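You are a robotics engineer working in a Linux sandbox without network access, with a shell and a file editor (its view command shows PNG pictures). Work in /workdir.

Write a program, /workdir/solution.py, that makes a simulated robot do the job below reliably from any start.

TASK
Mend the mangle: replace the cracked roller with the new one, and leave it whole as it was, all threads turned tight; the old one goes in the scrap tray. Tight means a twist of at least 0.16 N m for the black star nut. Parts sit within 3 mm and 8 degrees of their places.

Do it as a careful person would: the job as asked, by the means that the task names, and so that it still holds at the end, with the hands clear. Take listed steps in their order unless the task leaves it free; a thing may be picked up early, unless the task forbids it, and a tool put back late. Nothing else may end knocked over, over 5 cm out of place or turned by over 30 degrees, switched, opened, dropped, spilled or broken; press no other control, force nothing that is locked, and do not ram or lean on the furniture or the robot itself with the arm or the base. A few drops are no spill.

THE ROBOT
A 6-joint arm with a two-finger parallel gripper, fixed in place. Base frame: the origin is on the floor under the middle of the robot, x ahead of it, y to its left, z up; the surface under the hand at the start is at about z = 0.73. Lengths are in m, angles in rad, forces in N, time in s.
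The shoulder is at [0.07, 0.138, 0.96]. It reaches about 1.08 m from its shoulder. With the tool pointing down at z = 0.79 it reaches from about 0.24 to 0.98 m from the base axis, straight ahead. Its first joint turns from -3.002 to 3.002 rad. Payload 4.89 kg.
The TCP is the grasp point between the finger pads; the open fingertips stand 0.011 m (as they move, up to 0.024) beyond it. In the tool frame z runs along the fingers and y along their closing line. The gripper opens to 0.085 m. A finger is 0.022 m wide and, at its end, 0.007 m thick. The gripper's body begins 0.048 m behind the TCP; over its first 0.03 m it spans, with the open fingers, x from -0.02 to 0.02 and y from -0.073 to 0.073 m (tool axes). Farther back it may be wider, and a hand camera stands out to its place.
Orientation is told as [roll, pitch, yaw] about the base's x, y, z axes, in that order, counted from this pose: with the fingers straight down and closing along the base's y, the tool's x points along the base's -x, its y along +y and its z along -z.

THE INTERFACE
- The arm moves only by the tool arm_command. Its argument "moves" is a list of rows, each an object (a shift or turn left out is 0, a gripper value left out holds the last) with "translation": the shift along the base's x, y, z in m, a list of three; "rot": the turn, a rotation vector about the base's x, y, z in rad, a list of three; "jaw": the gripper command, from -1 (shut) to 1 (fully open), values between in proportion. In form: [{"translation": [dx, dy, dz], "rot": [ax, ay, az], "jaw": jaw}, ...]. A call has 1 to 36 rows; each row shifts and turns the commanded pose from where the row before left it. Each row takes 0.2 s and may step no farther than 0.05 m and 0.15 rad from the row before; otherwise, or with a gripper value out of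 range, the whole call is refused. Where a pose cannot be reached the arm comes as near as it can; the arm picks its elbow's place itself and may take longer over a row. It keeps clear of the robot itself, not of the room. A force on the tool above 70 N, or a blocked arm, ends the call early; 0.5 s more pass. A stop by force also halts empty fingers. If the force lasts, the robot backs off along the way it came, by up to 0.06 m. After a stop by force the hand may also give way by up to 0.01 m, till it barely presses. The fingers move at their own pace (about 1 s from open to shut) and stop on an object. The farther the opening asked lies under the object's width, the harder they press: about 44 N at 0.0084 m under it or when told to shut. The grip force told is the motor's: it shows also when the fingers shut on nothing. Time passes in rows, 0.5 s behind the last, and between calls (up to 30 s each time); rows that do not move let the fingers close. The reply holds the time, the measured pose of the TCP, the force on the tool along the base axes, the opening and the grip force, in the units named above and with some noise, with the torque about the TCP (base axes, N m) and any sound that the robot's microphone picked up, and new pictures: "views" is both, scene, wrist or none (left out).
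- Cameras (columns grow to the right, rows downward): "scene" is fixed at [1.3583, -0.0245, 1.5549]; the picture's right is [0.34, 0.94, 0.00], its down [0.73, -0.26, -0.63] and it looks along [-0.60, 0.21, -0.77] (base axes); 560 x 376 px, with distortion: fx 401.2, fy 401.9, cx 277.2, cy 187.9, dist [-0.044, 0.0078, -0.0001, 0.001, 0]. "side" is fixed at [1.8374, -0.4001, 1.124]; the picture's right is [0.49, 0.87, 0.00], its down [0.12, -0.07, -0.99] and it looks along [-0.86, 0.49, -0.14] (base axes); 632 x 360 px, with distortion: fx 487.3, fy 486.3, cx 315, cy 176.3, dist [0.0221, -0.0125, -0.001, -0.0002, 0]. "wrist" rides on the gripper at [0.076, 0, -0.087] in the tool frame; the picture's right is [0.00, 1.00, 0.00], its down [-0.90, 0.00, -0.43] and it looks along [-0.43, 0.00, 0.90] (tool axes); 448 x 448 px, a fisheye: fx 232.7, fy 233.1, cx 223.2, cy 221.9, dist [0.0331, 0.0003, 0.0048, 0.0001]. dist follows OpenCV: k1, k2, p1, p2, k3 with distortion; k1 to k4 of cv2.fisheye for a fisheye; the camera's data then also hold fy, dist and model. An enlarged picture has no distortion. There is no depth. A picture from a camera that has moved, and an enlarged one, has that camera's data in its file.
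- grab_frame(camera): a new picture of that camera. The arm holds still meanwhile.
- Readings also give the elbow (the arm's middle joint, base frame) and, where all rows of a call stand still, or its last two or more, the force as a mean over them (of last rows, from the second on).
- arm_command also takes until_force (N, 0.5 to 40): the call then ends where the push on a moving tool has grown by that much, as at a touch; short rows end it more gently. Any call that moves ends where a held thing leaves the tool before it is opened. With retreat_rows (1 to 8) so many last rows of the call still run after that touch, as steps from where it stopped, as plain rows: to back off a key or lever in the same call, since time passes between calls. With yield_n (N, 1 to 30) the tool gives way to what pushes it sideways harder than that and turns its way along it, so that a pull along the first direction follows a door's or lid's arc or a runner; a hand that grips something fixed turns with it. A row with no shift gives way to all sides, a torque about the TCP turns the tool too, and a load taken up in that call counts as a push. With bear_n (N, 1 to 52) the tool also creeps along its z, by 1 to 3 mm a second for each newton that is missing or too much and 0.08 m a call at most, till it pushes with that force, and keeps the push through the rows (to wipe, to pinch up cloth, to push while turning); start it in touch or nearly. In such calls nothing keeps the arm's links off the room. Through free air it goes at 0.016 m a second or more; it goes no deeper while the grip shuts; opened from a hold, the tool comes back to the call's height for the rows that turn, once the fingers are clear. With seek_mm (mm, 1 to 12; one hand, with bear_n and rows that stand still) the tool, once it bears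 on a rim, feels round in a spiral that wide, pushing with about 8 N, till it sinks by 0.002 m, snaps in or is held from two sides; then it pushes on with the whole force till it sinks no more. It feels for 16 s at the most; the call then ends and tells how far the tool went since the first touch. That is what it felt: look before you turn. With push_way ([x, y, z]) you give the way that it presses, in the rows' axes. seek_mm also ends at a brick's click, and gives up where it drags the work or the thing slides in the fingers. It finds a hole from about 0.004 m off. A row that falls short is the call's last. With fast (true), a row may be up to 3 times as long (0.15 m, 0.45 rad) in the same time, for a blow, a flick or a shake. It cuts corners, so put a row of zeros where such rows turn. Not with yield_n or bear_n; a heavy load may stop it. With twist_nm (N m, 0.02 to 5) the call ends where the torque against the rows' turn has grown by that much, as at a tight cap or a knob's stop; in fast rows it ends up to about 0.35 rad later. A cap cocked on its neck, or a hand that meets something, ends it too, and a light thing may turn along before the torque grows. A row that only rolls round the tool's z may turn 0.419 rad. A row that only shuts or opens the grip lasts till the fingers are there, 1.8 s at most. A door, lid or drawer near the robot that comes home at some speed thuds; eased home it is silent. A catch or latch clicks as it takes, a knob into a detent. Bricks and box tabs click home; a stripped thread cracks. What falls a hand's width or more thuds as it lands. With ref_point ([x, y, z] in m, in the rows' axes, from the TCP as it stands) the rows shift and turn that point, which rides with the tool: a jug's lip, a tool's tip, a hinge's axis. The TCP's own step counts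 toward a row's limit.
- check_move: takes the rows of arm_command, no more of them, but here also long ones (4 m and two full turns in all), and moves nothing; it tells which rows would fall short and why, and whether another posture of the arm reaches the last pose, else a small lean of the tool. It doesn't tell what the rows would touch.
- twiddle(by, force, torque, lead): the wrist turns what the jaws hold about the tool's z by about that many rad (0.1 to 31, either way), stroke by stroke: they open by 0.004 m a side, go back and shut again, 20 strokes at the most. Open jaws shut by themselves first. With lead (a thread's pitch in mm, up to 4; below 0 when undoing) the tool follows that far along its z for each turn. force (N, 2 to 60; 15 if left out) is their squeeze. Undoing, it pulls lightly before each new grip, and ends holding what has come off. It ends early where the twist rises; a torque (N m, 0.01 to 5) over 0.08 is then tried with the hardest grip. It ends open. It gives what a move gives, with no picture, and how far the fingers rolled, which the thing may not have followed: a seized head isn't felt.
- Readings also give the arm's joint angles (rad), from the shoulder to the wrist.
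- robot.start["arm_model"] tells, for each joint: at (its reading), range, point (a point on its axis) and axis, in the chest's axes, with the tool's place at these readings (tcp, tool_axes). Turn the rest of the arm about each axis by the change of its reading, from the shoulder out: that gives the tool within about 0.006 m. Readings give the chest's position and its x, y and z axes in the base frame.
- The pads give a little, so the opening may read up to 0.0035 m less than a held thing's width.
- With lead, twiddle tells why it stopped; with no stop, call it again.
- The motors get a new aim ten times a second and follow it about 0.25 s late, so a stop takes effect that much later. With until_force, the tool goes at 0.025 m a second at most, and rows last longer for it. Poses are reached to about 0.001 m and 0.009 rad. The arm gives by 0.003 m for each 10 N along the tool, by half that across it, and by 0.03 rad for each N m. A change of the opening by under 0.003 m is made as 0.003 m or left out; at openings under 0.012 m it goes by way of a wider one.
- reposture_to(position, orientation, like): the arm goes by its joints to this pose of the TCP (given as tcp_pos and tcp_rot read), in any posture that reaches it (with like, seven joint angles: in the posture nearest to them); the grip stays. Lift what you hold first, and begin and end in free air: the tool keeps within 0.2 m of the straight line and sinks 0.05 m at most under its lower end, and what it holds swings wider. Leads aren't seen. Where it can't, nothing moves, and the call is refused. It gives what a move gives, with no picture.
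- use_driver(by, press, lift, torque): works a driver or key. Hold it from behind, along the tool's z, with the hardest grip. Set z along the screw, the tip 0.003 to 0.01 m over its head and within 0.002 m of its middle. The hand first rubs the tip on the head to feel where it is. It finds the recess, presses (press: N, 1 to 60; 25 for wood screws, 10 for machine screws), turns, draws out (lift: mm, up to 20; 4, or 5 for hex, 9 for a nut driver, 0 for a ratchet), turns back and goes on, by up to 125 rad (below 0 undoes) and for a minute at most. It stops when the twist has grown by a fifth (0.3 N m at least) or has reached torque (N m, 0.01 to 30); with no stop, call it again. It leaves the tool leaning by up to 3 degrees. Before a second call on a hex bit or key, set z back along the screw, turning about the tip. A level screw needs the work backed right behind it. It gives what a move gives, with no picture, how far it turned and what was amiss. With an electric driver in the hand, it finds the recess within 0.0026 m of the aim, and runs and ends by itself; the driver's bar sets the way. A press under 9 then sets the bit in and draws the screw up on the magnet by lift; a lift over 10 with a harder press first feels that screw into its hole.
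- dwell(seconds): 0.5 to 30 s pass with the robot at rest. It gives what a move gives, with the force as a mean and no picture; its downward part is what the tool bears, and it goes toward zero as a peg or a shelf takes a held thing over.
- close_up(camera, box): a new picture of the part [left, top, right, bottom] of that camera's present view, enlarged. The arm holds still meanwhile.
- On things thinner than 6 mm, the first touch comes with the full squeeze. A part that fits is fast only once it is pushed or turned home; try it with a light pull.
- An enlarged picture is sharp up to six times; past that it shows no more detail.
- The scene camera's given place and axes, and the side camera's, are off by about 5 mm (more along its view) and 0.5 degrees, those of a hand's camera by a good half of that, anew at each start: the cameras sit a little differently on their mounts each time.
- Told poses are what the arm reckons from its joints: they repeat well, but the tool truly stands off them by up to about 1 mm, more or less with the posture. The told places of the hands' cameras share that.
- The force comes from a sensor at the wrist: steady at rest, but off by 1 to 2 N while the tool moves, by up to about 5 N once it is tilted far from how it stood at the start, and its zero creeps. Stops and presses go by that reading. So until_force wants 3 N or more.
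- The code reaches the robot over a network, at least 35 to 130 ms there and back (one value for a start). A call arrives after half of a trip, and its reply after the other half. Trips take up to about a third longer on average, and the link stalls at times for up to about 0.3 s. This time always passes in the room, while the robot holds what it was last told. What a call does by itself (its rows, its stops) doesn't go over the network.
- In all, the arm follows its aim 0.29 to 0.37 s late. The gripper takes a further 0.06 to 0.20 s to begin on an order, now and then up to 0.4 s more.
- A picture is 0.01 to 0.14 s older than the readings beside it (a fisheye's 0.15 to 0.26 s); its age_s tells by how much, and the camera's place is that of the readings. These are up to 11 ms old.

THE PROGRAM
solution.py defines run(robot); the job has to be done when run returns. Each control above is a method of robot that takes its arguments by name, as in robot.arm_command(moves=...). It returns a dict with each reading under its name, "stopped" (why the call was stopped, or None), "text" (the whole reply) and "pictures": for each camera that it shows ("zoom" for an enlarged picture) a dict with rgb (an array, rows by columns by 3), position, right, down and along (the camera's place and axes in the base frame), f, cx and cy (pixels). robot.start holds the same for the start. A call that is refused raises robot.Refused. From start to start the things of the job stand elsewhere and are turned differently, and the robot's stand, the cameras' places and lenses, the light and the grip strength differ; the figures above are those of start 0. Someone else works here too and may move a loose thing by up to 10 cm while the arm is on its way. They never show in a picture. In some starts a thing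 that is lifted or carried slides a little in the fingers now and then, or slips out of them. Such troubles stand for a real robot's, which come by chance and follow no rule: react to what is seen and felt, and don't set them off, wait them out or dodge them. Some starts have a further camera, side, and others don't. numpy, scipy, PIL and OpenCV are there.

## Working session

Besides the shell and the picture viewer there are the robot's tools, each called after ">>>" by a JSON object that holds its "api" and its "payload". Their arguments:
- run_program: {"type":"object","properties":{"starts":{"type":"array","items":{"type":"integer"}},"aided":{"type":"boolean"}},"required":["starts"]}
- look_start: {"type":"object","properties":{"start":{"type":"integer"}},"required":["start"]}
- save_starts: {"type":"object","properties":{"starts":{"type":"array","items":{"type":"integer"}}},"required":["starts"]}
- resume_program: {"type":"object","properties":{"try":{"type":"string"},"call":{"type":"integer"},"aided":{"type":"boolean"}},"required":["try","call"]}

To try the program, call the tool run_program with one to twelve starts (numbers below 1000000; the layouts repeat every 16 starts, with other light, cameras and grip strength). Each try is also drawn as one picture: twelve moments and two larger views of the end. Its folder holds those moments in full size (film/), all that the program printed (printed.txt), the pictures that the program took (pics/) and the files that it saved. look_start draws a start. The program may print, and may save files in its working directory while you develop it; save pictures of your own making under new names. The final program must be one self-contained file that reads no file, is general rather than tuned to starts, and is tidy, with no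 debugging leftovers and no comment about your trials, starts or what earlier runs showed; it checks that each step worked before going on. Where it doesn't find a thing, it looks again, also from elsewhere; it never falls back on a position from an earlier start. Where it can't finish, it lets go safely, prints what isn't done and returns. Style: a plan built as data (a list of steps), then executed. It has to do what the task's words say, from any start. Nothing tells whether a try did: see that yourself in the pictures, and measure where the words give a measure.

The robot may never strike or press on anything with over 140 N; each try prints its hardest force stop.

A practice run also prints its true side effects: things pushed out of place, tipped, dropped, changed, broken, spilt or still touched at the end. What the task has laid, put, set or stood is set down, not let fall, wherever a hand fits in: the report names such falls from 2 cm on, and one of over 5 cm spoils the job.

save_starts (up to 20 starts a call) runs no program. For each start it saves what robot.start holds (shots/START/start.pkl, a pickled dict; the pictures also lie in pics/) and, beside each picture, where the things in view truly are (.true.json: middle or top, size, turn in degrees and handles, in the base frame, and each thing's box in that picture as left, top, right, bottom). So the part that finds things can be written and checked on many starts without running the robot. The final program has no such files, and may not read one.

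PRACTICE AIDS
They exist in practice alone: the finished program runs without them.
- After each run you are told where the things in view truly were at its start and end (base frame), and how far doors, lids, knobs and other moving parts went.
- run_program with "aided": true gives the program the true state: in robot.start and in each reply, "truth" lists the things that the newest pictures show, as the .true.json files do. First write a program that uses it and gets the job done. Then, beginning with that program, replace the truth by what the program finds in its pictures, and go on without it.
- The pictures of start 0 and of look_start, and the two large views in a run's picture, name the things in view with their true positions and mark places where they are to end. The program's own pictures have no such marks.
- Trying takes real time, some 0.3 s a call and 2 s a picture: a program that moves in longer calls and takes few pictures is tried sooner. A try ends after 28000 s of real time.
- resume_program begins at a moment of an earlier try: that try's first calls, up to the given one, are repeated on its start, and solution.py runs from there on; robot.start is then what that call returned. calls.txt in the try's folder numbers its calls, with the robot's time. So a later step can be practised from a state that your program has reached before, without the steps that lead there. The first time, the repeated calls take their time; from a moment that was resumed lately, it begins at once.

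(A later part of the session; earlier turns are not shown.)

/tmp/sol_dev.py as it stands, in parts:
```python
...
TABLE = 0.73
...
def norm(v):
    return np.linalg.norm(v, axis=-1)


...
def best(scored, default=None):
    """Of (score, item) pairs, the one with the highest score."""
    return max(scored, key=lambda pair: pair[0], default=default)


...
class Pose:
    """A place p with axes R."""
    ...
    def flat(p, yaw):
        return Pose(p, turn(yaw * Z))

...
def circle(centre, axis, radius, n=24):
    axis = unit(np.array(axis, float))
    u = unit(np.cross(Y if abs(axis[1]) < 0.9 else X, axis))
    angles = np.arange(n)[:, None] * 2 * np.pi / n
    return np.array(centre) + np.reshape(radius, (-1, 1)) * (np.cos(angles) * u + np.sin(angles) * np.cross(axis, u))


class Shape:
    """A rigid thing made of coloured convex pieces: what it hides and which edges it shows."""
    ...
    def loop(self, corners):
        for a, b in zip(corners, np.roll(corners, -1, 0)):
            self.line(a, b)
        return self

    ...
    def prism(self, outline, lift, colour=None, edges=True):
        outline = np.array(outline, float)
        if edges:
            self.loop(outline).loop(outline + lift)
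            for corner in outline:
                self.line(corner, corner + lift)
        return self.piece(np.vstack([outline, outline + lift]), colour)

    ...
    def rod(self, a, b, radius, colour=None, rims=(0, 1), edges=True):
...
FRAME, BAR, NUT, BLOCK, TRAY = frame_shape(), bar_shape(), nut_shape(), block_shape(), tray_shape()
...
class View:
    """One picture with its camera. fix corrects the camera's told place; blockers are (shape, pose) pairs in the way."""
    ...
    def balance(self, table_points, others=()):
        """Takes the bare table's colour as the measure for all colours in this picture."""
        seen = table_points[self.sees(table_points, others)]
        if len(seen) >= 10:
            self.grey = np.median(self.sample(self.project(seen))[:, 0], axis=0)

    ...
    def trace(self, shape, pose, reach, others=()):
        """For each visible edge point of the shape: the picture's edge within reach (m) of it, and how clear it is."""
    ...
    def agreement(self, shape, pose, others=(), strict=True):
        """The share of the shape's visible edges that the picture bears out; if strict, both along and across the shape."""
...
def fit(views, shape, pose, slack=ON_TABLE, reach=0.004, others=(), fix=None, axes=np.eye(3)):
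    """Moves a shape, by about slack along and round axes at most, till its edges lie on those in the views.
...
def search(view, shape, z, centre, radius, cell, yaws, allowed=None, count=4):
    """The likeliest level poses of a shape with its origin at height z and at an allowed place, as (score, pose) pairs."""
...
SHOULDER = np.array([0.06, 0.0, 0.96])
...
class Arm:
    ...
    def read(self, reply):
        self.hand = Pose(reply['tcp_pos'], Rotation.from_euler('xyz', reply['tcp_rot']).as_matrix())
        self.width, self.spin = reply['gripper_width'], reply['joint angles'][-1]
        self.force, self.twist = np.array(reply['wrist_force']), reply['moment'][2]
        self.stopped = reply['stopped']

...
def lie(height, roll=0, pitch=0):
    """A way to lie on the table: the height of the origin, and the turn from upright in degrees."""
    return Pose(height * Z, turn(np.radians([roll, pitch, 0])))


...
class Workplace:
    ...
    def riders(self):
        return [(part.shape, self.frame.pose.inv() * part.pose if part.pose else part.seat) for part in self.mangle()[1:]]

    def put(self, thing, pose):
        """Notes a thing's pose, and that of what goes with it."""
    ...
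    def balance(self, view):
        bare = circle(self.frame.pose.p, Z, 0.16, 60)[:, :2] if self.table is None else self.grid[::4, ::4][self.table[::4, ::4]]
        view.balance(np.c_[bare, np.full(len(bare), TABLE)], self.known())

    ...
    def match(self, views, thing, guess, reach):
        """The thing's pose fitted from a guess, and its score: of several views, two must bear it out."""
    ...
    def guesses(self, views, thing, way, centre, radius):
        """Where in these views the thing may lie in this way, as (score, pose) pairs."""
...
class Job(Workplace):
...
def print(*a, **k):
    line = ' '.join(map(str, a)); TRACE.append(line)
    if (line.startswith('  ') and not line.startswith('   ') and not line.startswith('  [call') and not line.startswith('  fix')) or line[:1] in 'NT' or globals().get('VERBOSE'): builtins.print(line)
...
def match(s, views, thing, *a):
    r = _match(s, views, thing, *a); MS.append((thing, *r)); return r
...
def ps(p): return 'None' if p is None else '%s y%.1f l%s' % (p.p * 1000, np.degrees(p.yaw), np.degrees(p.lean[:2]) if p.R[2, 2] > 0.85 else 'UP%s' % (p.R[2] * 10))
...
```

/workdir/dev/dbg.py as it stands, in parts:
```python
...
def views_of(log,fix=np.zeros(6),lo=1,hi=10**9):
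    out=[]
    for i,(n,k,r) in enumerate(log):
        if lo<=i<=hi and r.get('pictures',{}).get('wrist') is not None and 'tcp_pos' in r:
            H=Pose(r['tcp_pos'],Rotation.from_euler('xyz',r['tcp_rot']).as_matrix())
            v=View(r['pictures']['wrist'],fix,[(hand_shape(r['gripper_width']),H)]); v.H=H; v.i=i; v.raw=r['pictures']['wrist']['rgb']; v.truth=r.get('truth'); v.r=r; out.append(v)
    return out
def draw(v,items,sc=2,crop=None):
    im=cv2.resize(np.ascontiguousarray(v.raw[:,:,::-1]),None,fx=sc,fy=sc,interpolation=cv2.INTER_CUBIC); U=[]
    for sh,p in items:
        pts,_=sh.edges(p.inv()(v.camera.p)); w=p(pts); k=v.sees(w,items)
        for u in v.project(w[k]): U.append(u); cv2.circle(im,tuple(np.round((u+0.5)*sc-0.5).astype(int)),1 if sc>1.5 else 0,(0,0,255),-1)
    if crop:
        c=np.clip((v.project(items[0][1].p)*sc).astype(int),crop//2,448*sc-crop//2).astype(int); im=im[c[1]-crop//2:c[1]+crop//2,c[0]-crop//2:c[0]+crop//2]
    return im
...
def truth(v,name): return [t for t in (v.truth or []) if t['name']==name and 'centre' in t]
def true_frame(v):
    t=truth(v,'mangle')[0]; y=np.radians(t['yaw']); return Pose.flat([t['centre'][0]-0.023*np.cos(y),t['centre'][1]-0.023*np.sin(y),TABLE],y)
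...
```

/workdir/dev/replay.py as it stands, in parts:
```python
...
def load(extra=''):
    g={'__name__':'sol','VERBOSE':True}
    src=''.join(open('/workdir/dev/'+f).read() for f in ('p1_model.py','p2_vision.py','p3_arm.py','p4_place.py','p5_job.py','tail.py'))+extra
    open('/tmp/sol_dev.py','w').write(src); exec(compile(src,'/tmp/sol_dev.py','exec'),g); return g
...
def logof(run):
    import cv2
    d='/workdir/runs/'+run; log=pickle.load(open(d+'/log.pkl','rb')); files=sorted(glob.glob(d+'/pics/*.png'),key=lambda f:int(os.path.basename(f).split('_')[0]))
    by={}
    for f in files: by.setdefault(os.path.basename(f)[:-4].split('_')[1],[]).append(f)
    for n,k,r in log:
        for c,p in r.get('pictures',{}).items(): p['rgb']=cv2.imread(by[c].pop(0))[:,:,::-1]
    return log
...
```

```bash
cd /workdir && cat dev/mont.py; cat > /tmp/a.py <<'E'
import sys; sys.path.insert(0,'/workdir/dev')
from dbg import *
log=logof('017_start32')
for i in range(334,357):
    n,k,r=log[i]; print(i,n,len(k.get('moves',[])),r['tcp_pos'],np.degrees(r['tcp_rot']),r['gripper_width'],r['wrist_force'],r['moment'], (r['stopped'] or '')[:40])
vs=views_of(log,lo=334,hi=356)
print([ (t['name'],t.get('centre'),t.get('yaw')) for t in vs[1].truth])
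im=np.hstack([v.raw[:,:,::-1] for v in vs[1:6:2]]); cv2.imwrite('/tmp/m.png',im)
E
python3 /tmp/a.py; ls runs/017_start32/film
```

```text
import sys, cv2, numpy as np
def mont(files, out, cols=2, scale=1.0, labels=None):
    ims=[cv2.imread(f) if isinstance(f,str) else f for f in files]
    ims=[cv2.resize(i,None,fx=scale,fy=scale,interpolation=cv2.INTER_AREA if scale<1 else cv2.INTER_CUBIC) if scale!=1 else i.copy() for i in ims]
    h=max(i.shape[0] for i in ims); w=max(i.shape[1] for i in ims)
    rows=(len(ims)+cols-1)//cols
    M=np.zeros((rows*h,cols*w,3),np.uint8)
    for k,i in enumerate(ims):
        if labels: cv2.putText(i,str(labels[k]),(3,14),cv2.FONT_HERSHEY_SIMPLEX,0.5,(0,255,255),1)
        r,c=divmod(k,cols); M[r*h:r*h+i.shape[0],c*w:c*w+i.shape[1]]=i
    cv2.imwrite(out,M)
if __name__=='__main__':
    mont(sys.argv[4:],sys.argv[1],int(sys.argv[2]),float(sys.argv[3]),labels=[f.split('/')[-3][-8:]+'/'+f.split('/')[-1][:-4] for f in sys.argv[4:]])
334 arm_command 1 [0.6288, 0.0012, 0.9048] [ 0.  -0.2 -3.2] 0.0475 [0.4, 0.3, -0.4] [-0.05, 0.07, 0.0] 
335 arm_command 3 [0.6275, 0.0017, 0.7887] [ 0.   0.1 -4.3] 0.0475 [-0.8, -0.7, 0.8] [0.08, -0.12, 0.0] 
336 arm_command 1 [0.6275, 0.0017, 0.7888] [ 0.   0.  -4.3] 0.0475 [-0.8, -0.7, 0.3] [0.1, -0.12, -0.01] 
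337 arm_command 1 [0.6293, 0.0009, 0.7869] [ 0.   0.  -0.8] 0.0475 [-0.3, -0.1, 0.8] [0.01, -0.04, 0.0] 
338 arm_command 6 [0.6296, 0.0007, 0.7762] [ 0.  -0.5 -0.8] 0.0475 [-0.6, -0.2, 0.1] [0.03, -0.08, -0.01] stopped in row 5: the force on the tool 
339 arm_command 1 [0.6293, 0.0011, 0.7766] [ 0.1  0.  -0.8] 0.0509 [0.2, -0.6, 1.7] [0.1, -0.08, -0.01] 
340 arm_command 4 [0.6291, 0.0013, 0.9049] [ 0.1  0.  -0.8] 0.0509 [-0.3, 0.2, -1.5] [-0.02, -0.04, -0.03] 
341 arm_command 1 [0.6291, 0.0013, 0.9049] [ 0.1  0.1 -0.8] 0.0475 [-0.4, 0.0, -1.3] [0.0, -0.05, -0.02] 
342 arm_command 1 [0.6291, 0.0013, 0.9049] [ 0.1  0.1 -0.8] 0.0475 [-0.3, 0.1, -1.6] [-0.02, -0.03, -0.01] 
343 arm_command 1 [0.6291, 0.0013, 0.9049] [ 0.1  0.1 -0.8] 0.0475 [-0.3, 0.0, -1.0] [0.0, -0.03, -0.02] 
344 arm_command 3 [0.6284, 0.0021, 0.7893] [ 0.1  0.1 -0.8] 0.0475 [-1.1, 0.1, 0.1] [-0.03, -0.16, 0.0] 
345 arm_command 1 [0.6283, 0.0021, 0.7894] [ 0.1  0.1 -0.8] 0.0475 [-0.9, 0.2, 0.1] [-0.03, -0.12, 0.0] 
346 arm_command 1 [0.6293, 0.0019, 0.7875] [ 0.1  0.1 -0.8] 0.0475 [-1.2, -0.2, 0.5] [0.03, -0.19, 0.0] 
347 arm_command 7 [0.63, 0.002, 0.7764] [ 0.2 -0.3 -0.8] 0.0475 [-0.8, -0.1, 2.2] [-0.02, -0.15, -0.04] stopped in row 6: the force on the tool 
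348 arm_command 1 [0.63, 0.002, 0.7769] [ 0.   0.1 -0.9] 0.0509 [-0.8, -0.2, 1.1] [0.0, -0.15, -0.03] 
349 arm_command 4 [0.6295, 0.0021, 0.9048] [-0.1  0.3 -0.8] 0.0509 [-0.8, -0.3, -0.3] [0.03, -0.12, -0.02] 
350 arm_command 1 [0.6296, 0.002, 0.9049] [-0.1  0.3 -0.8] 0.0475 [-0.4, -0.4, -0.9] [0.03, -0.06, -0.03] 
351 arm_command 1 [0.6295, 0.001, 0.9049] [-0.1  0.3 -1.3] 0.0475 [-0.1, -0.1, -0.4] [0.0, -0.01, -0.03] 
352 arm_command 1 [0.6295, 0.0011, 0.9048] [-0.1  0.3 -1.3] 0.0475 [0.0, -0.3, -0.2] [0.05, -0.02, -0.03] 
353 arm_command 3 [0.63, 0.0008, 0.7892] [-0.1  0.4 -1.3] 0.0475 [-0.1, -0.9, 0.7] [0.12, -0.01, -0.01] 
354 arm_command 1 [0.63, 0.0009, 0.7893] [-0.1  0.3 -1.3] 0.0475 [-0.6, -0.8, 1.1] [0.11, -0.09, 0.0] 
355 arm_command 1 [0.6298, 0.0008, 0.7871] [-0.1  0.3 -4.3] 0.0475 [-0.6, -0.1, -0.2] [0.0, -0.1, -0.01] 
356 arm_command 6 [0.6293, 0.0012, 0.7765] [ 0.  -0.5 -4.2] 0.0475 [-0.2, -0.2, -0.2] [0.01, -0.02, -0.01] stopped in row 5: the force on the tool 
[('mangle', [0.819, 0.058, 0.795], 19.0), ('new roller', [0.798, 0.051, 0.79], 19.0), ('pressure block', [0.709, 0.02, 0.813], 19.0), ('pressure block', [0.888, 0.083, 0.812], 20.0), ('wooden spring bar', [0.798, 0.05, 0.832], 20.0), ('black star nut', [0.629, 0.001, 0.738], -2.0), ('black star nut', [0.909, -0.039, 0.738], -161.0), ('cracked roller', [0.557, 0.165, 0.749], 3.0), ('scrap tray', None, 3.0), ('scrap tray', [0.557, 0.166, 0.745], 3.0), ('brass yoke', [0.555, 0.06, 0.403], 0.0), ('green soap stamp', [0.685, 0.022, 0.394], 90.0), ('short mould wall', [0.495, 0.06, 0.407], 0.0), ('pink soap stamp', [0.775, 0.022, 0.394], 90.0), ('roller cradle', [0.885, 0.344, 0.739], 6.0), ('stamp board', [0.73, 0.13, 0.393], 0.0)]
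00_0s.png
01_22s.png
02_70s.png
03_95s.png
04_121s.png
05_154s.png
06_210s.png
07_264s.png
08_330s.png
09_412s.png
10_543s.png
11_645s.png
```

View /tmp/m.png

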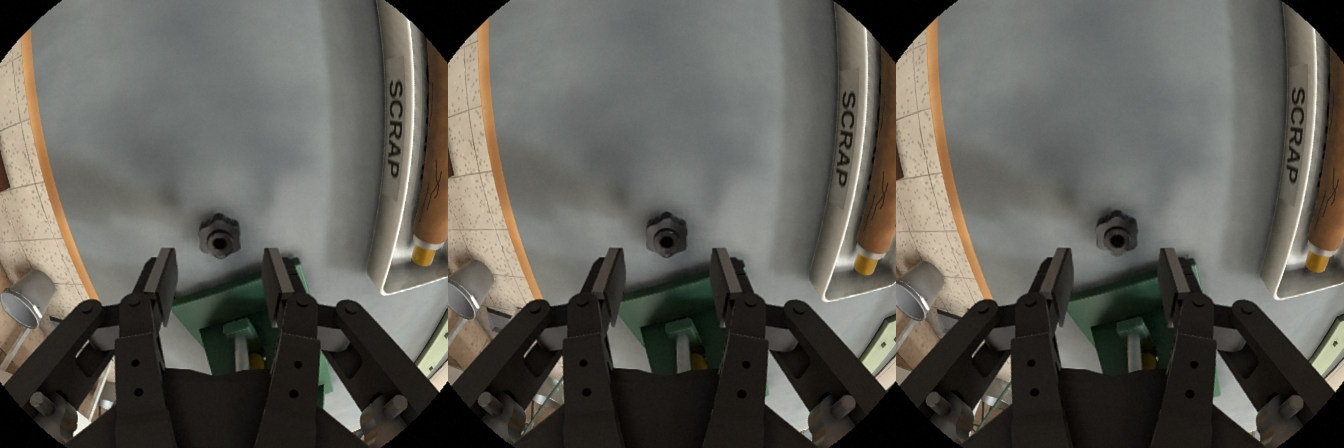

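```bash
cd /workdir && cat > /tmp/a.py <<'E'
import sys; sys.path.insert(0,'/workdir/dev')
from dbg import *
log=logof('017_start32')
vs=views_of(log,lo=334,hi=356)
a=cv2.resize(vs[1].raw[180:420,120:360,::-1],None,fx=2.5,fy=2.5,interpolation=cv2.INTER_CUBIC); a=np.clip(a*1.8,0,255).astype(np.uint8)
b=cv2.imread('runs/017_start32/film/11_645s.png'); print(b.shape)
b=cv2.resize(b,None,fx=600/b.shape[0],fy=600/b.shape[0],interpolation=cv2.INTER_CUBIC)
cv2.imwrite('/tmp/m.png',np.hstack([a,b]))
print(log[338][2].get('text'))
E
python3 /tmp/a.py; sed -n '339,341p' runs/017_start32/calls.txt | cut -c1-400; grep -n -i "touch\|contact\|hardest" runs/017_start32/printed.txt | head
```

```text
(400, 640, 3)
None
339 617.2 s arm_command
340 618.7 s arm_command
341 620.5 s arm_command
```

View /tmp/m.png

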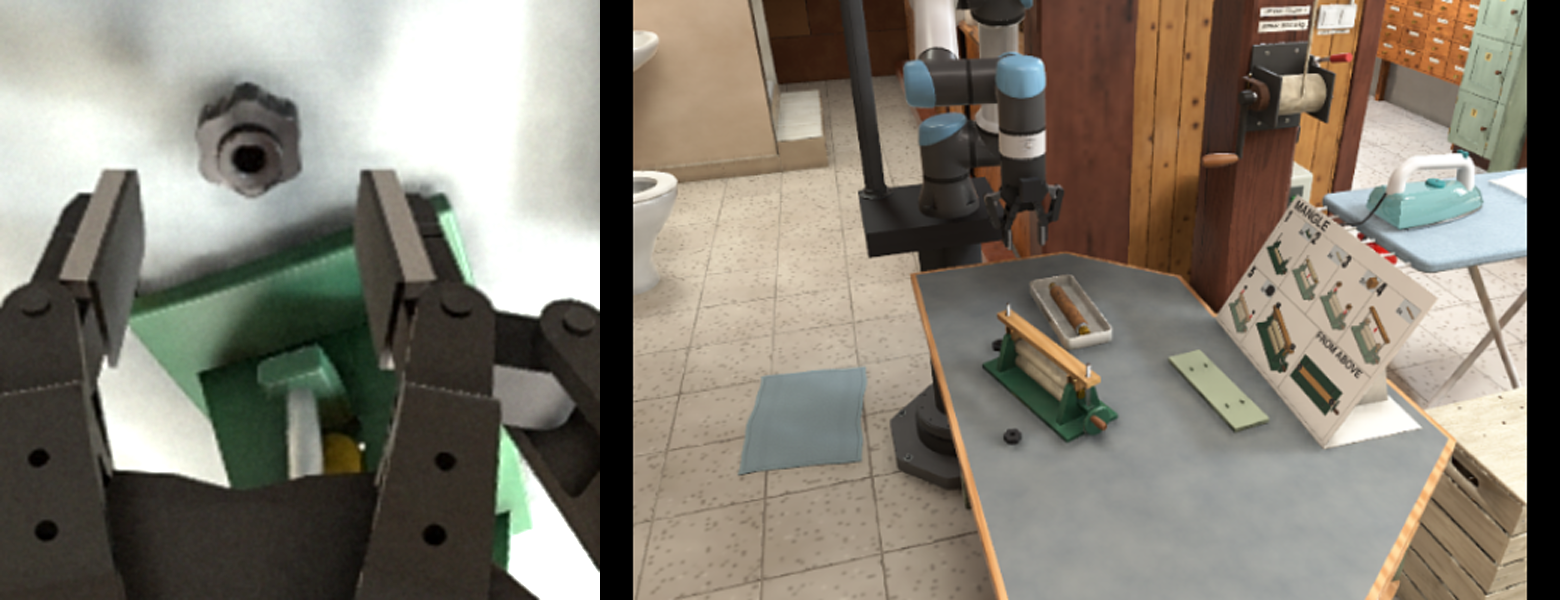

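```bash
cd /workdir && grep -h "draw_up\|holds\|^screw\|^make\|^look" runs/017_start39/trace.txt | cut -c1-260; echo; for s in 28 29 31 33 40; do echo "== $s"; grep -h "draw_up\|holds" runs/017_start$s/trace.txt | cut -c1-200; done
```

```text
screw the first nut down
    #334 draw_up first nut -> 0.06 roll 0.05: 60
    #337 holds first nut -> True roll -0.01: 27 -16 -22
    #338 draw_up first nut -> 0.06 roll 0.03: 66
screw the second nut down
    #466 draw_up second nut -> 0.7770000000000001 roll 1.49: 14 14 17 16 18 19 21 22 24 27 24 23 33 32 35 31 34 29 18 16 14 15 13 11 10 12
    #486 holds second nut -> False roll -0.24: -1 -2 -2 -2 -2 0 -1 0 -1 -1 0 -2 -1 -1 -2 -3 -3 -2 -2 -4
    #518 draw_up second nut -> 1.8600000000000012 roll 1.84: 5 6 6 6 8 6 8 8 8 9 9 9 10 11 8 11 11 12 12 12 12 12 4 14 15 17 16 17 16 20 54
make sure that both nuts are tight
    #529 draw_up first nut -> 0.06 roll 0.04: 61
    #538 holds first nut -> True roll -0.08: 32 -15 -15 -11 -12 -14 -16 -20 -24
    #539 draw_up first nut -> 0.06 roll 0.03: 63
    #550 draw_up second nut -> 0.06 roll 0.04: 63
    #570 holds second nut -> False roll -0.22: 29 3 -5 -5 -4 -4 -3 -4 -4 -4 -4 -3 -4 -3 -3 -3 -3 -5 -4 -5
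    #585 draw_up second nut -> 0.8400000000000003 roll 0.81: 6 8 8 8 12 12 12 13 13 14 15 16 19 68
    #596 draw_up first nut -> 0.06 roll 0.04: 69
    #603 holds first nut -> True roll -0.06: 32 6 -9 -8 -13 -18 -23
    #604 draw_up first nut -> 0.06 roll 0.03: 64
    #615 draw_up second nut -> 0.06 roll 0.04: 60
    #635 holds second nut -> False roll -0.22: 32 7 -3 -1 -2 -2 -2 -3 2 -2 -2 1 1 -3 -3 -3 -2 -4 -6 -5
    #650 draw_up second nut -> 0.8400000000000003 roll 0.82: 7 7 7 9 11 12 12 14 14 13 15 15 15 59
    #661 draw_up first nut -> 0.06 roll 0.05: 63
    #670 holds first nut -> True roll -0.08: 32 -8 -12 -10 -11 -13 -16 -20 -23
    #671 draw_up first nut -> 0.06 roll 0.03: 62
    #682 draw_up second nut -> 0.06 roll 0.04: 52
    #702 holds second nut -> False roll -0.22: 33 -5 -4 -5 -5 -5 -5 -3 -5 -4 -4 -3 -4 -3 -3 -5 -7 -9 -10 -10
    #717 draw_up second nut -> 0.8400000000000003 roll 0.83: 4 6 6 9 9 12 11 11 12 12 15 16 18 51
    #728 draw_up first nut -> 0.06 roll 0.03: 69
    #736 holds first nut -> True roll -0.07: 32 4 -10 -11 -13 -15 -18 -22
    #737 draw_up first nut -> 0.06 roll 0.03: 65
    #748 draw_up second nut -> 0.06 roll 0.05: 49
    #768 holds second nut -> False roll -0.22: 30 -2 -3 -3 -2 -2 -3 -3 -1 -2 -1 -2 -2 -2 -2 -3 -4 -6 -8 -8
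    #790 draw_up second nut -> 1.1730000000000005 roll 1.16: 8 7 6 9 10 11 12 12 13 12 15 16 16 39 43 36 30 22 18 35 54
look the mangle over

== 28
    #348 draw_up first nut -> 0.06 roll 0.03: 60
    #353 holds first nut -> True roll -0.03: 37 3 -18 -18 -24
    #354 draw_up first nut -> 0.06 roll 0.04: 59
    #460 draw_up second nut -> 1.9560000000000004 roll 1.94: 10 10 12 11 15 13 12 14 16 17 20 17 21 20 21 25 25 28 28 33 33 32 26 19 28 35 36 37 37 43 40 38 43 38 46 26 57
    #463 holds second nut -> True roll -0.01: -2 -12 -26
    #464 draw_up second nut -> 0.06 roll 0.03: 51
    #484 draw_up first nut -> 0.4784999999999999 roll 0.46: 44 37 38 39 30 31 23 21 37 51
    #487 holds first nut -> True roll -0.01: 25 -16 -31
    #488 draw_up first nut -> 0.06 roll 0.03: 60
    #499 draw_up second nut -> 0.06 roll 0.04: 54
    #501 holds second nut -> True roll 0.00: 20 -21
    #502 draw_up second nut -> 0.06 roll 0.03: 55
== 29
    #362 draw_up first nut -> 0.4169999999999999 roll 0.39: 34 44 38 35 32 26 28 46 56
    #365 holds first nut -> True roll -0.01: 8 -15 -26
    #366 draw_up first nut -> 0.06 roll 0.04: 64
    #459 draw_up second nut -> 1.0125000000000002 roll 1.14: 22 19 18 22 21 22 24 26 27 30 31 30 31 36 37 37 35 40 45 41 46 46 45 48
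    #472 holds second nut -> True roll -0.13: 8 -15 -17 -10 -15 -15 -16 -17 -8 -10 -15 -17 -21
    #473 draw_up second nut -> 0.06 roll 0.04: 48
    #484 draw_up first nut -> 0.06 roll 0.05: 58
    #491 holds first nut -> True roll -0.06: 25 -15 -19 -15 -18 -19 -22
    #492 draw_up first nut -> 0.06 roll 0.03: 68
== 31
    #408 draw_up first nut -> 0.06 roll 0.04: 53
    #428 holds first nut -> False roll -0.23: 28 -14 0 1 1 0 2 1 3 0 -1 -1 0 0 6 0 -1 0 -1 -3
    #449 draw_up first nut -> 1.1745000000000005 roll 1.16: 4 6 5 4 5 6 8 7 7 4 6 5 7 6 6 7 7 5 42 49
    #561 draw_up second nut -> 2.1000000000000005 roll 2.08: 18 18 20 20 23 22 22 25 24 24 24 27 27 28 28 30 24 30 35 35 35 35 33 38 39 37 40 44 43 42 41 43 38 42 37 34 28 20 37 42 39 38 50
    #566 holds second nut -> True roll -0.04: 4 -16 -20 -17 -25
    #571 draw_up second nut -> 0.18 roll 0.16: 45 47 46 47 52
    #588 draw_up first nut -> 0.32549999999999996 roll 0.31: 47 41 37 32 20 33 54
    #591 holds first nut -> True roll -0.00: 26 -14 -32
    #592 draw_up first nut -> 0.06 roll 0.03: 58
== 33
    #352 draw_up first nut -> 0.24 roll 0.21: 3 4 3 53
    #355 holds first nut -> True roll -0.01: 4 -19 -28
    #356 draw_up first nut -> 0.06 roll 0.03: 61
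    #467 draw_up second nut -> 2.403000000000002 roll 2.38: 14 16 17 19 21 23 20 14 15 10 10 13 11 14 13 14 10 15 8 13 15 13 10 14 14 17 20 9 14 23 21 24 25 29 31 36 30 40 30 38 44 63
    #472 holds second nut -> True roll -0.04: 24 -12 -15 -18 -24
    #473 draw_up second nut -> 0.06 roll 0.03: 61
    #484 draw_up first nut -> 0.06 roll 0.04: 69
    #490 holds first nut -> True roll -0.04: 12 18 -6 -10 -15 -21
    #491 draw_up first nut -> 0.06 roll 0.04: 67
== 40
    #358 draw_up first nut -> 0.354 roll 0.34: 38 34 27 20 23 46 56
    #361 holds first nut -> True roll -0.01: 4 -19 -27
    #362 draw_up first nut -> 0.06 roll 0.03: 62
    #438 draw_up second nut -> 0.45899999999999996 roll 0.44: 16 18 23 24 27 27 35 50
    #440 holds second nut -> True roll -0.00: 20 -22
    #441 draw_up second nut -> 0.06 roll 0.03: 61
    #452 draw_up first nut -> 0.06 roll 0.04: 56
    #460 holds first nut -> True roll -0.07: 26 4 -18 -15 -17 -18 -20 -27
    #461 draw_up first nut -> 0.06 roll 0.04: 64
```

```bash
cd /workdir && cat > /tmp/slide.py <<'E'
import pickle,glob,numpy as np
from scipy.spatial.transform import Rotation as Ro
np.set_printoptions(precision=1,suppress=True)
names=['wooden spring bar','cracked roller','new roller','pressure block','black star nut']
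ncar=0
for f in sorted(glob.glob('/workdir/runs/01[2-7]_*/log.pkl')):
    log=pickle.load(open(f,'rb')); cur=None; last={}
    for i,(n,k,r) in enumerate(log):
        if 'tcp_pos' not in r: continue
        if r['gripper_width']>0.036 or r['gripper_width']<0.02: cur=None
        if not r.get('pictures') or not r.get('truth'): continue
        p=np.array(r['tcp_pos']); R=Ro.from_euler('xyz',r['tcp_rot']).as_matrix()
        c=[t for t in r['truth'] if t['name'] in names and 'centre' in t and np.linalg.norm(np.array(t['centre'])-p)<0.04]
        if not c or not 0.02<r['gripper_width']<0.036: continue
        t=min(c,key=lambda t:np.linalg.norm(np.array(t['centre'])-p))
        h=R.T@(np.array(t['centre'])-p)*1000
        nom={'wooden spring bar':(12,-20),'cracked roller':(0,-13.5),'new roller':(0,-13.5),'pressure block':(0,-26.5),'black star nut':(0,-19)}[t['name']]
        if cur is None: ncar+=1
        d=np.array([h[0]-nom[0],h[2]-nom[1]])
        if (np.abs(d).max()>2.6 or (t.get('tilt') or 0)>6) and (cur is None or np.abs(h-cur).max()>1.6): print(f.split('/')[-2],i,t['name'],h,'tilt',t.get('tilt'),'hand tilt %.0f'%np.degrees(np.arccos(R[2,2])),'first' if cur is None else h-cur)
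        cur=h
print(ncar)
E
python3 /tmp/slide.py; head -14 runs/017_start30/trace.txt | cut -c1-200
```

```text
012_start18 182 pressure block [  2.6  -0.2 -26.5] tilt 2 hand tilt 0 first
012_start23 217 cracked roller [ -1.    0.  -17.6] tilt 4 hand tilt 0 [-0.3 -0.3 -2.6]
012_start24 162 pressure block [  0.5   0.6 -26.8] tilt 10 hand tilt 9 first
015_start14 89 black star nut [  5.3  -0.4 -19.4] tilt 180 hand tilt 1 first
015_start2 355 black star nut [  0.2  -0.2 -22.3] tilt 0 hand tilt 0 first
015_start2 450 black star nut [  0.2  -0.4 -22.2] tilt 0 hand tilt 0 first
015_start4 174 black star nut [  2.6   0.1 -17.2] tilt 0 hand tilt 0 first
015_start5 199 black star nut [ -0.2  -0.1 -15.3] tilt 0 hand tilt 0 first
015_start5 252 black star nut [  0.2  -0.1 -15.1] tilt 0 hand tilt 0 first
015_start5 273 black star nut [ -1.   -0.  -14.7] tilt 0 hand tilt 0 first
016_start14 479 black star nut [  0.4   0.6 -16.1] tilt 0 hand tilt 0 first
016_start14 517 black star nut [  0.1   0.1 -15.6] tilt 0 hand tilt 0 first
016_start5 201 black star nut [  0.7  -0.  -16.2] tilt 0 hand tilt 0 first
017_start26 187 cracked roller [ -0.5   0.4 -18.4] tilt 4 hand tilt 1 first
017_start27 388 black star nut [ -2.4  -0.4 -16. ] tilt 0 hand tilt 0 first
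017_start31 304 black star nut [  0.2  -0.6 -18.7] tilt 179 hand tilt 1 first
017_start33 182 pressure block [  2.5   0.3 -29.8] tilt 3 hand tilt 1 first
017_start39 153 pressure block [  1.3  -0.3 -29.5] tilt 1 hand tilt 0 first
254
find the mangle
  [call 0, t 0, real 0]
    #3 spot mangle ok 0.37/0.33 n5 [ 704.7 -608.1  729.8] y-80.9 l[ 0. -0.] ERR [235.    6.8  -0.2] yaw -6.9 tilt 0 1.2s
survey the table
  [call 3, t 6, real 10]
    #17 spot mangle MISSED 0.23/0.15 n5 [ 704.7 -608.1  729.8] y-80.9 l[ 0. -0.] ERR [235.    6.8  -0.2] yaw -6.9 tilt 0 4.2s
    #17 spot mangle MISSED 0.11/0.11 n4 [ 704.7 -608.1  729.8] y-80.9 l[ 0. -0.] ERR [235.    6.8  -0.2] yaw -6.9 tilt 0 4.1s
    #17 spot mangle MISSED 0.19/0.12 n5 [ 704.7 -608.1  729.8] y-80.9 l[ 0. -0.] ERR [235.    6.8  -0.2] yaw -6.9 tilt 0 4.5s
    #17 spot mangle MISSED 0.20/0.06 n5 [ 704.7 -608.1  729.8] y-80.9 l[ 0. -0.] ERR [235.    6.8  -0.2] yaw -6.9 tilt 0 4.1s
    #17 spot mangle MISSED 0.16/0.10 n5 [ 704.7 -608.1  729.8] y-80.9 l[ 0. -0.] ERR [235.    6.8  -0.2] yaw -6.9 tilt 0 4.5s
    #17 spot mangle MISSED 0.13/0.13 n5 [ 704.7 -608.1  729.8] y-80.9 l[ 0. -0.] ERR [235.    6.8  -0.2] yaw -6.9 tilt 0 5.3s
    #17 spot mangle MISSED 0.19/0.16 n5 [ 704.7 -608.1  729.8] y-80.9 l[ 0. -0.] ERR [235.    6.8  -0.2] yaw -6.9 tilt 0 5.2s
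  the mangle is not seen from all round
    #32 spot mangle MISSED 0.27/0.14 n5 [ 704.7 -608.1  729.8] y-80.9 l[ 0. -0.] ERR [235.    6.8  -0.2] yaw -6.9 tilt 0 1.0s
```

```bash
cd /workdir
cat > dev/t12.py <<'E'
import sys,re; sys.path.insert(0,'/workdir/dev')
from dbg import *
def fixof(run):
    m=re.search(r'fix \[(.*?)\]',open(f'/workdir/runs/{run}/trace.txt').read()); return np.array(m.group(1).split(),float)/1000
def nut(r0):
    radii = r0 + 0.00113 * np.cos(np.arange(48) * np.pi / 4)
    star = circle(-0.003 * Z, Z, radii, 48)
    shape = Shape().rod(-0.003 * Z, 0.008 * Z, r0-0.00106, 'black', edges=False).rod(-0.008 * Z, -0.003 * Z, 0.0077, 'black', rims=(0,))
    for lobe in (0, 8, 16):
        shape.prism(star[lobe + np.r_[-2:3, 22:27]], 0.011 * Z, 'black', edges=False)
    return shape.loop(star).loop(star + 0.011 * Z).loop(circle(0.008 * Z, Z, radii[::2] * 0.328)).loop(circle(-0.008 * Z, Z, 0.0042, 16))
N={r:nut(r) for r in (0.01386,0.0137)}
for s in (26,27,28,29,31,32,33,39,40):
    run=f'017_start{s}'; log=logof(run); fix=fixof(run); tr=open(f'/workdir/runs/{run}/trace.txt').read()
    idx=[int(m) for m in re.findall(r'#(\d+) held \w+ nut',tr)]
    E={}
    for v in views_of(log,fix):
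        if v.i not in idx: continue
        ts=truth(v,'black star nut')
        if not ts: continue
        t=min(ts,key=lambda t:norm(np.array(t['centre'])-v.H.p))
        if t['tilt']>5 or norm(np.array(t['centre'])-v.H.p)>.03: continue
        P=Pose.flat(t['centre'],np.radians(t['yaw']))
        for r,sh in N.items():
            for zs in (0.0005,0.0001):
                c=[fit([v],sh,P*Pose.flat(0*Z,ph),np.r_[0.002,0.001,zs,0.01,0.02,0.2],axes=v.H.R)[0] for ph in np.arange(4)*np.pi/12]
                sc,p=best((v.agreement(sh,p),p) for p in c)
                E.setdefault((r,zs),[]).append(np.r_[v.H.R.T@(p.p-P.p)*1000,sc*10,(v.H.R.T@(P.p-v.H.p))[:2]*1000])
    print(s,len(E[0.0137,0.0001]),*['%s'%np.mean(e,0)[:4] for k,e in E.items()],'true hold xy',np.mean(E[0.0137,0.0001],0)[4:])
E
python3 dev/t12.py
```

```text
26 28 [-0.3 -0.5 -0.1  6.8] [-0.4 -0.5 -0.   6.8] [-0.3 -0.5 -0.1  7. ] [-0.4 -0.5 -0.   7. ] true hold xy [-0.7  0.2]
27 28 [ 0.5  0.1 -0.1  5.9] [ 0.4  0.1 -0.   5.8] [ 0.4  0.1 -0.1  6.3] [ 0.4  0.1 -0.   6.3] true hold xy [-1.6  0.3]
28 10 [-0.2 -0.4 -0.1  7.9] [-0.3 -0.4 -0.   7.9] [-0.3 -0.4 -0.1  8.1] [-0.4 -0.4 -0.   8.1] true hold xy [-0.5  0.1]
29 10 [-0.8  0.1 -0.1  6.8] [-0.9  0.1 -0.   6.8] [-0.9  0.2 -0.1  7.5] [-1.   0.2 -0.   7.4] true hold xy [-0.  -0.2]
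31 10 [-0.3  0.1 -0.1  7.5] [-0.4  0.  -0.   7.4] [-0.4  0.  -0.1  7.9] [-0.5  0.1 -0.   7.8] true hold xy [-0.  -0.1]
32 12 [-0.1 -0.2 -0.1  8.3] [-0.2 -0.2 -0.   8.3] [-0.2 -0.1 -0.1  8.5] [-0.2 -0.1 -0.   8.5] true hold xy [-0.8  0.1]
33 10 [-0.1  0.  -0.1  6.6] [-0.2  0.  -0.   6.6] [-0.2  0.1 -0.1  6.9] [-0.3  0.1 -0.   6.9] true hold xy [ 0.2 -0.6]
39 18 [ 0.  -0.6 -0.1  7.7] [-0.1 -0.6 -0.   7.6] [-0.1 -0.6 -0.1  7.9] [-0.1 -0.7 -0.   7.9] true hold xy [-0.2  0.5]
40 10 [-0.2  0.1 -0.1  7.3] [-0.3  0.1 -0.   7.3] [-0.3  0.  -0.1  7.6] [-0.3  0.1 -0.   7.6] true hold xy [-0.7  0. ]
```

```bash
cd /workdir && cat > dev/t13.py <<'E'
import sys,re; sys.path.insert(0,'/workdir/dev')
from dbg import *
import json
from multiprocessing import Pool
class R:
    def __init__(s,st): s.start=st
def one(tag):
    if tag.startswith('0'):
        st=logof(tag)[0][2]; tr=st['truth']
    else:
        st=pickle.load(open(f'/workdir/shots/{tag[1:]}/start.pkl','rb')); tr=json.load(open(glob.glob(f'/workdir/shots/{tag[1:]}/pics/*scene.true.json')[0])); tr=tr if isinstance(tr,list) else tr['things']
    t=[t for t in tr if t['name']=='mangle' and 'centre' in t][0]
    job=Job(R(st)); out=tag
    for name,p in st['pictures'].items():
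        if name=='wrist': continue
        v=View(p)
        h=job.guesses([v],job.frame,lie(0),SHOULDER+.3*X,1.0)
        out+='  %s '%name+' '.join('%.2f%s'%(s,'*' if norm(q.p[:2]-t['centre'][:2])<.08 else '') for s,q in h)
    return out
if __name__=='__main__':
    tags=['s%d'%i for i in range(16)]+[os.path.basename(d) for d in sorted(glob.glob('/workdir/runs/017_*'))]
    with Pool(4) as p: print('\n'.join(p.map(one,tags)))
E
nproc; time python3 dev/t13.py; grep -h -m1 "spot mangle" runs/01[2-7]_*/trace.txt | awk '{print $1,$4,$5}' | tr '\n' ';'
```

```text
2
s0  scene 1.24* 0.79 0.75 0.74  side 1.13* 0.76 0.75 0.73
s1  scene 0.96* 0.76 0.76 0.74  side 1.00* 0.72 0.69 0.68
s2  scene 0.89* 0.76 0.75 0.75  side 0.90* 0.76 0.72 0.70
s3  scene 1.03* 0.72 0.72 0.71  side 0.99* 0.79 0.75 0.71
s4  scene 1.00* 0.79 0.78 0.78  side 0.99* 0.72 0.70 0.70
s5  scene 1.24* 0.81 0.79 0.79  side 1.02* 0.78 0.77 0.76
s6  scene 1.23* 0.70 0.69 0.68  side 0.98* 0.76 0.75 0.72
s7  scene 0.97* 0.79 0.76 0.74  side 0.89* 0.81 0.81 0.81
s8  scene 1.21* 0.73 0.71 0.71  side 0.93* 0.77 0.73 0.71
s9  scene 1.22* 0.76 0.72 0.70  side 1.03* 0.86 0.82 0.74
s10  scene 0.99* 0.76 0.75 0.75  side 0.90* 0.79 0.78 0.78
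s11  scene 0.95* 0.79 0.74 0.72  side 0.88* 0.74 0.71 0.71
s12  scene 0.82* 0.79 0.78 0.77  side 0.87* 0.78 0.77 0.76
s13  scene 1.24* 0.77 0.76 0.76  side 1.19* 0.80 0.78 0.76
s14  scene 1.13* 0.83 0.80 0.80  side 1.05* 0.80 0.79 0.76
s15  scene 1.31* 0.78 0.78 0.78  side 0.95* 0.79 0.79 0.78
017_start26  scene 0.79* 0.76 0.75 0.72  side 0.99* 0.77 0.75 0.73
017_start27  scene 0.99* 0.77 0.77 0.76  side 0.94* 0.81 0.77 0.73
017_start28  scene 0.97* 0.79 0.77 0.73  side 0.97* 0.79 0.71 0.71
017_start29  scene 1.25* 0.86 0.75 0.75  side 0.95* 0.69 0.66 0.66
017_start30  scene 1.07* 0.80 0.79 0.79  side 1.07* 0.84 0.78 0.78
017_start31  scene 1.28* 0.80 0.79 0.78  side 0.98* 0.79 0.78 0.76
017_start32  scene 1.14* 0.77 0.68 0.67  side 1.16* 0.75 0.72 0.72
017_start33  scene 1.01* 0.80 0.79 0.79  side 0.95* 0.78 0.78 0.77
017_start39  scene 0.95* 0.79 0.78 0.76  side 1.10* 0.80 0.79 0.74
017_start40  scene 1.22* 0.75 0.73 0.70  side 1.00* 0.66 0.65 0.65
#3 MISSED 0.32/0.16;#3 ok 0.78/0.26;#3 ok 0.69/0.18;#3 ok 0.78/0.34;#3 ok 0.72/0.09;#3 ok 0.60/0.20;#3 ok 0.66/0.22;#3 ok 0.67/0.17;#3 ok 0.72/0.13;#3 ok 0.68/0.16;#3 ok 0.70/0.20;#3 ok 0.75/0.18;#3 ok 0.65/0.13;#3 ok 0.69/0.17;#3 ok 0.71/0.14;#3 ok 0.71/0.24;#3 ok 0.74/0.19;#3 ok 0.36/0.25;#3 ok 0.73/0.12;#3 ok 0.42/0.17;#3 ok 0.72/0.11;#3 ok 0.70/0.25;#3 ok 0.75/0.18;#3 ok 0.67/0.20;#3 ok 0.66/0.12;#3 ok 0.68/0.19;#3 ok 0.70/0.14;#3 ok 0.70/0.21;#3 ok 0.75/0.17;#3 ok 0.70/0.24;#3 ok 0.83/0.21;#3 ok 0.67/0.27;#3 ok 0.77/0.32;#3 ok 0.69/0.00;#3 ok 0.37/0.33;#3 ok 0.69/0.26;#3 ok 0.77/0.16;#3 ok 0.70/0.32;#3 ok 0.69/0.34;#3 ok 0.71/0.31;
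real	0m19.340s
user	0m33.636s
sys	0m1.912s
```

```bash
cd /workdir && grep -m1 "spot mangle" runs/01[2-7]_*/trace.txt | awk '$6<"0.5"' | cut -c1-200; cat > /tmp/a.py <<'E'
import sys; sys.path.insert(0,'/workdir/dev')
from dbg import *
log=logof('017_start30')
class R:
    def __init__(s,st): s.start=st
job=Job(R(log[0][2]))
v=views_of(log,lo=3,hi=3)[0]; T=true_frame(v); print(ps(T),v.H.p)
h=job.guesses([View(log[0][2]['pictures']['scene'])],job.frame,lie(0),SHOULDER+.3*X,1.0)[0][1]; print(ps(h))
job.put(job.frame,Pose.flat([*h.p[:2],TABLE],0)); job.balance(v); print(v.grey)
for s,gs in job.guesses([v],job.frame,lie(0),h.p,.3):
    sc,p=job.match([v],job.frame,gs,.008); print('%.2f'%s,ps(gs),'%.2f'%sc,ps(p))
for reach in (.004,.008,.012):
    sc,p=job.match([v],job.frame,T,reach); print('%.2f'%sc,ps(p))
items=[(FRAME,p)]+[(s,p*q) for s,q in job.riders()]
cv2.imwrite('/tmp/m.png',np.hstack([cv2.resize(v.raw[:,:,::-1],None,fx=1.5,fy=1.5),draw(v,items,3,672)]))
E
python3 /tmp/a.py
```

```text
runs/012_start18/trace.txt:    #3 spot mangle MISSED 0.32/0.16 n5 [736. 120. 730.] y0.0 l[0. 0.] ERR [-8.5 10.4 -0. ] yaw 54.0 tilt 0 1.5s
runs/014_start7/trace.txt:    #3 spot mangle ok 0.36/0.25 n5 [ 415.8 -551.6  730. ] y38.7 l[-0. -0.] ERR [10.9  8.9  0. ] yaw -0.3 tilt 0 1.3s
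runs/015_start2/trace.txt:    #3 spot mangle ok 0.42/0.17 n5 [734.3 120.4 730. ] y-54.4 l[ 0. -0.] ERR [-10.2  10.8  -0. ] yaw -0.4 tilt 0 0.9s
runs/017_start30/trace.txt:    #3 spot mangle ok 0.37/0.33 n5 [ 704.7 -608.1  729.8] y-80.9 l[ 0. -0.] ERR [235.    6.8  -0.2] yaw -6.9 tilt 0 1.2s
[ 469.7 -614.9  730. ] y-74.0 l[0. 0.] [ 0.3 -0.4  1. ]
[ 472. -616.  730.] y106.4 l[0. 0.]
[134.  133.3 138.7]
0.97 [ 460. -600.  730.] y108.4 l[0. 0.] 0.33 [ 467.  -601.8  728.7] y106.4 l[0.1 0.5]
0.79 [ 704. -600.  730.] y108.4 l[0. 0.] 0.37 [ 704.7 -608.1  729.8] y99.1 l[ 0. -0.]
0.78 [ 508. -496.  730.] y26.6 l[0. 0.] 0.14 [ 509.7 -495.9  731.2] y26.1 l[ 0.1 -0.4]
0.76 [ 664. -432.  730.] y69.5 l[0. 0.] 0.03 [ 664.9 -430.5  730.2] y70.0 l[0. 0.]
0.68 [ 471.1 -615.3  728.1] y-73.6 l[-0.1  0.2]
0.67 [ 471.1 -615.3  728.1] y-73.6 l[-0.1  0.2]
0.68 [ 471.1 -615.3  728.2] y-73.6 l[-0.1  0.2]
```

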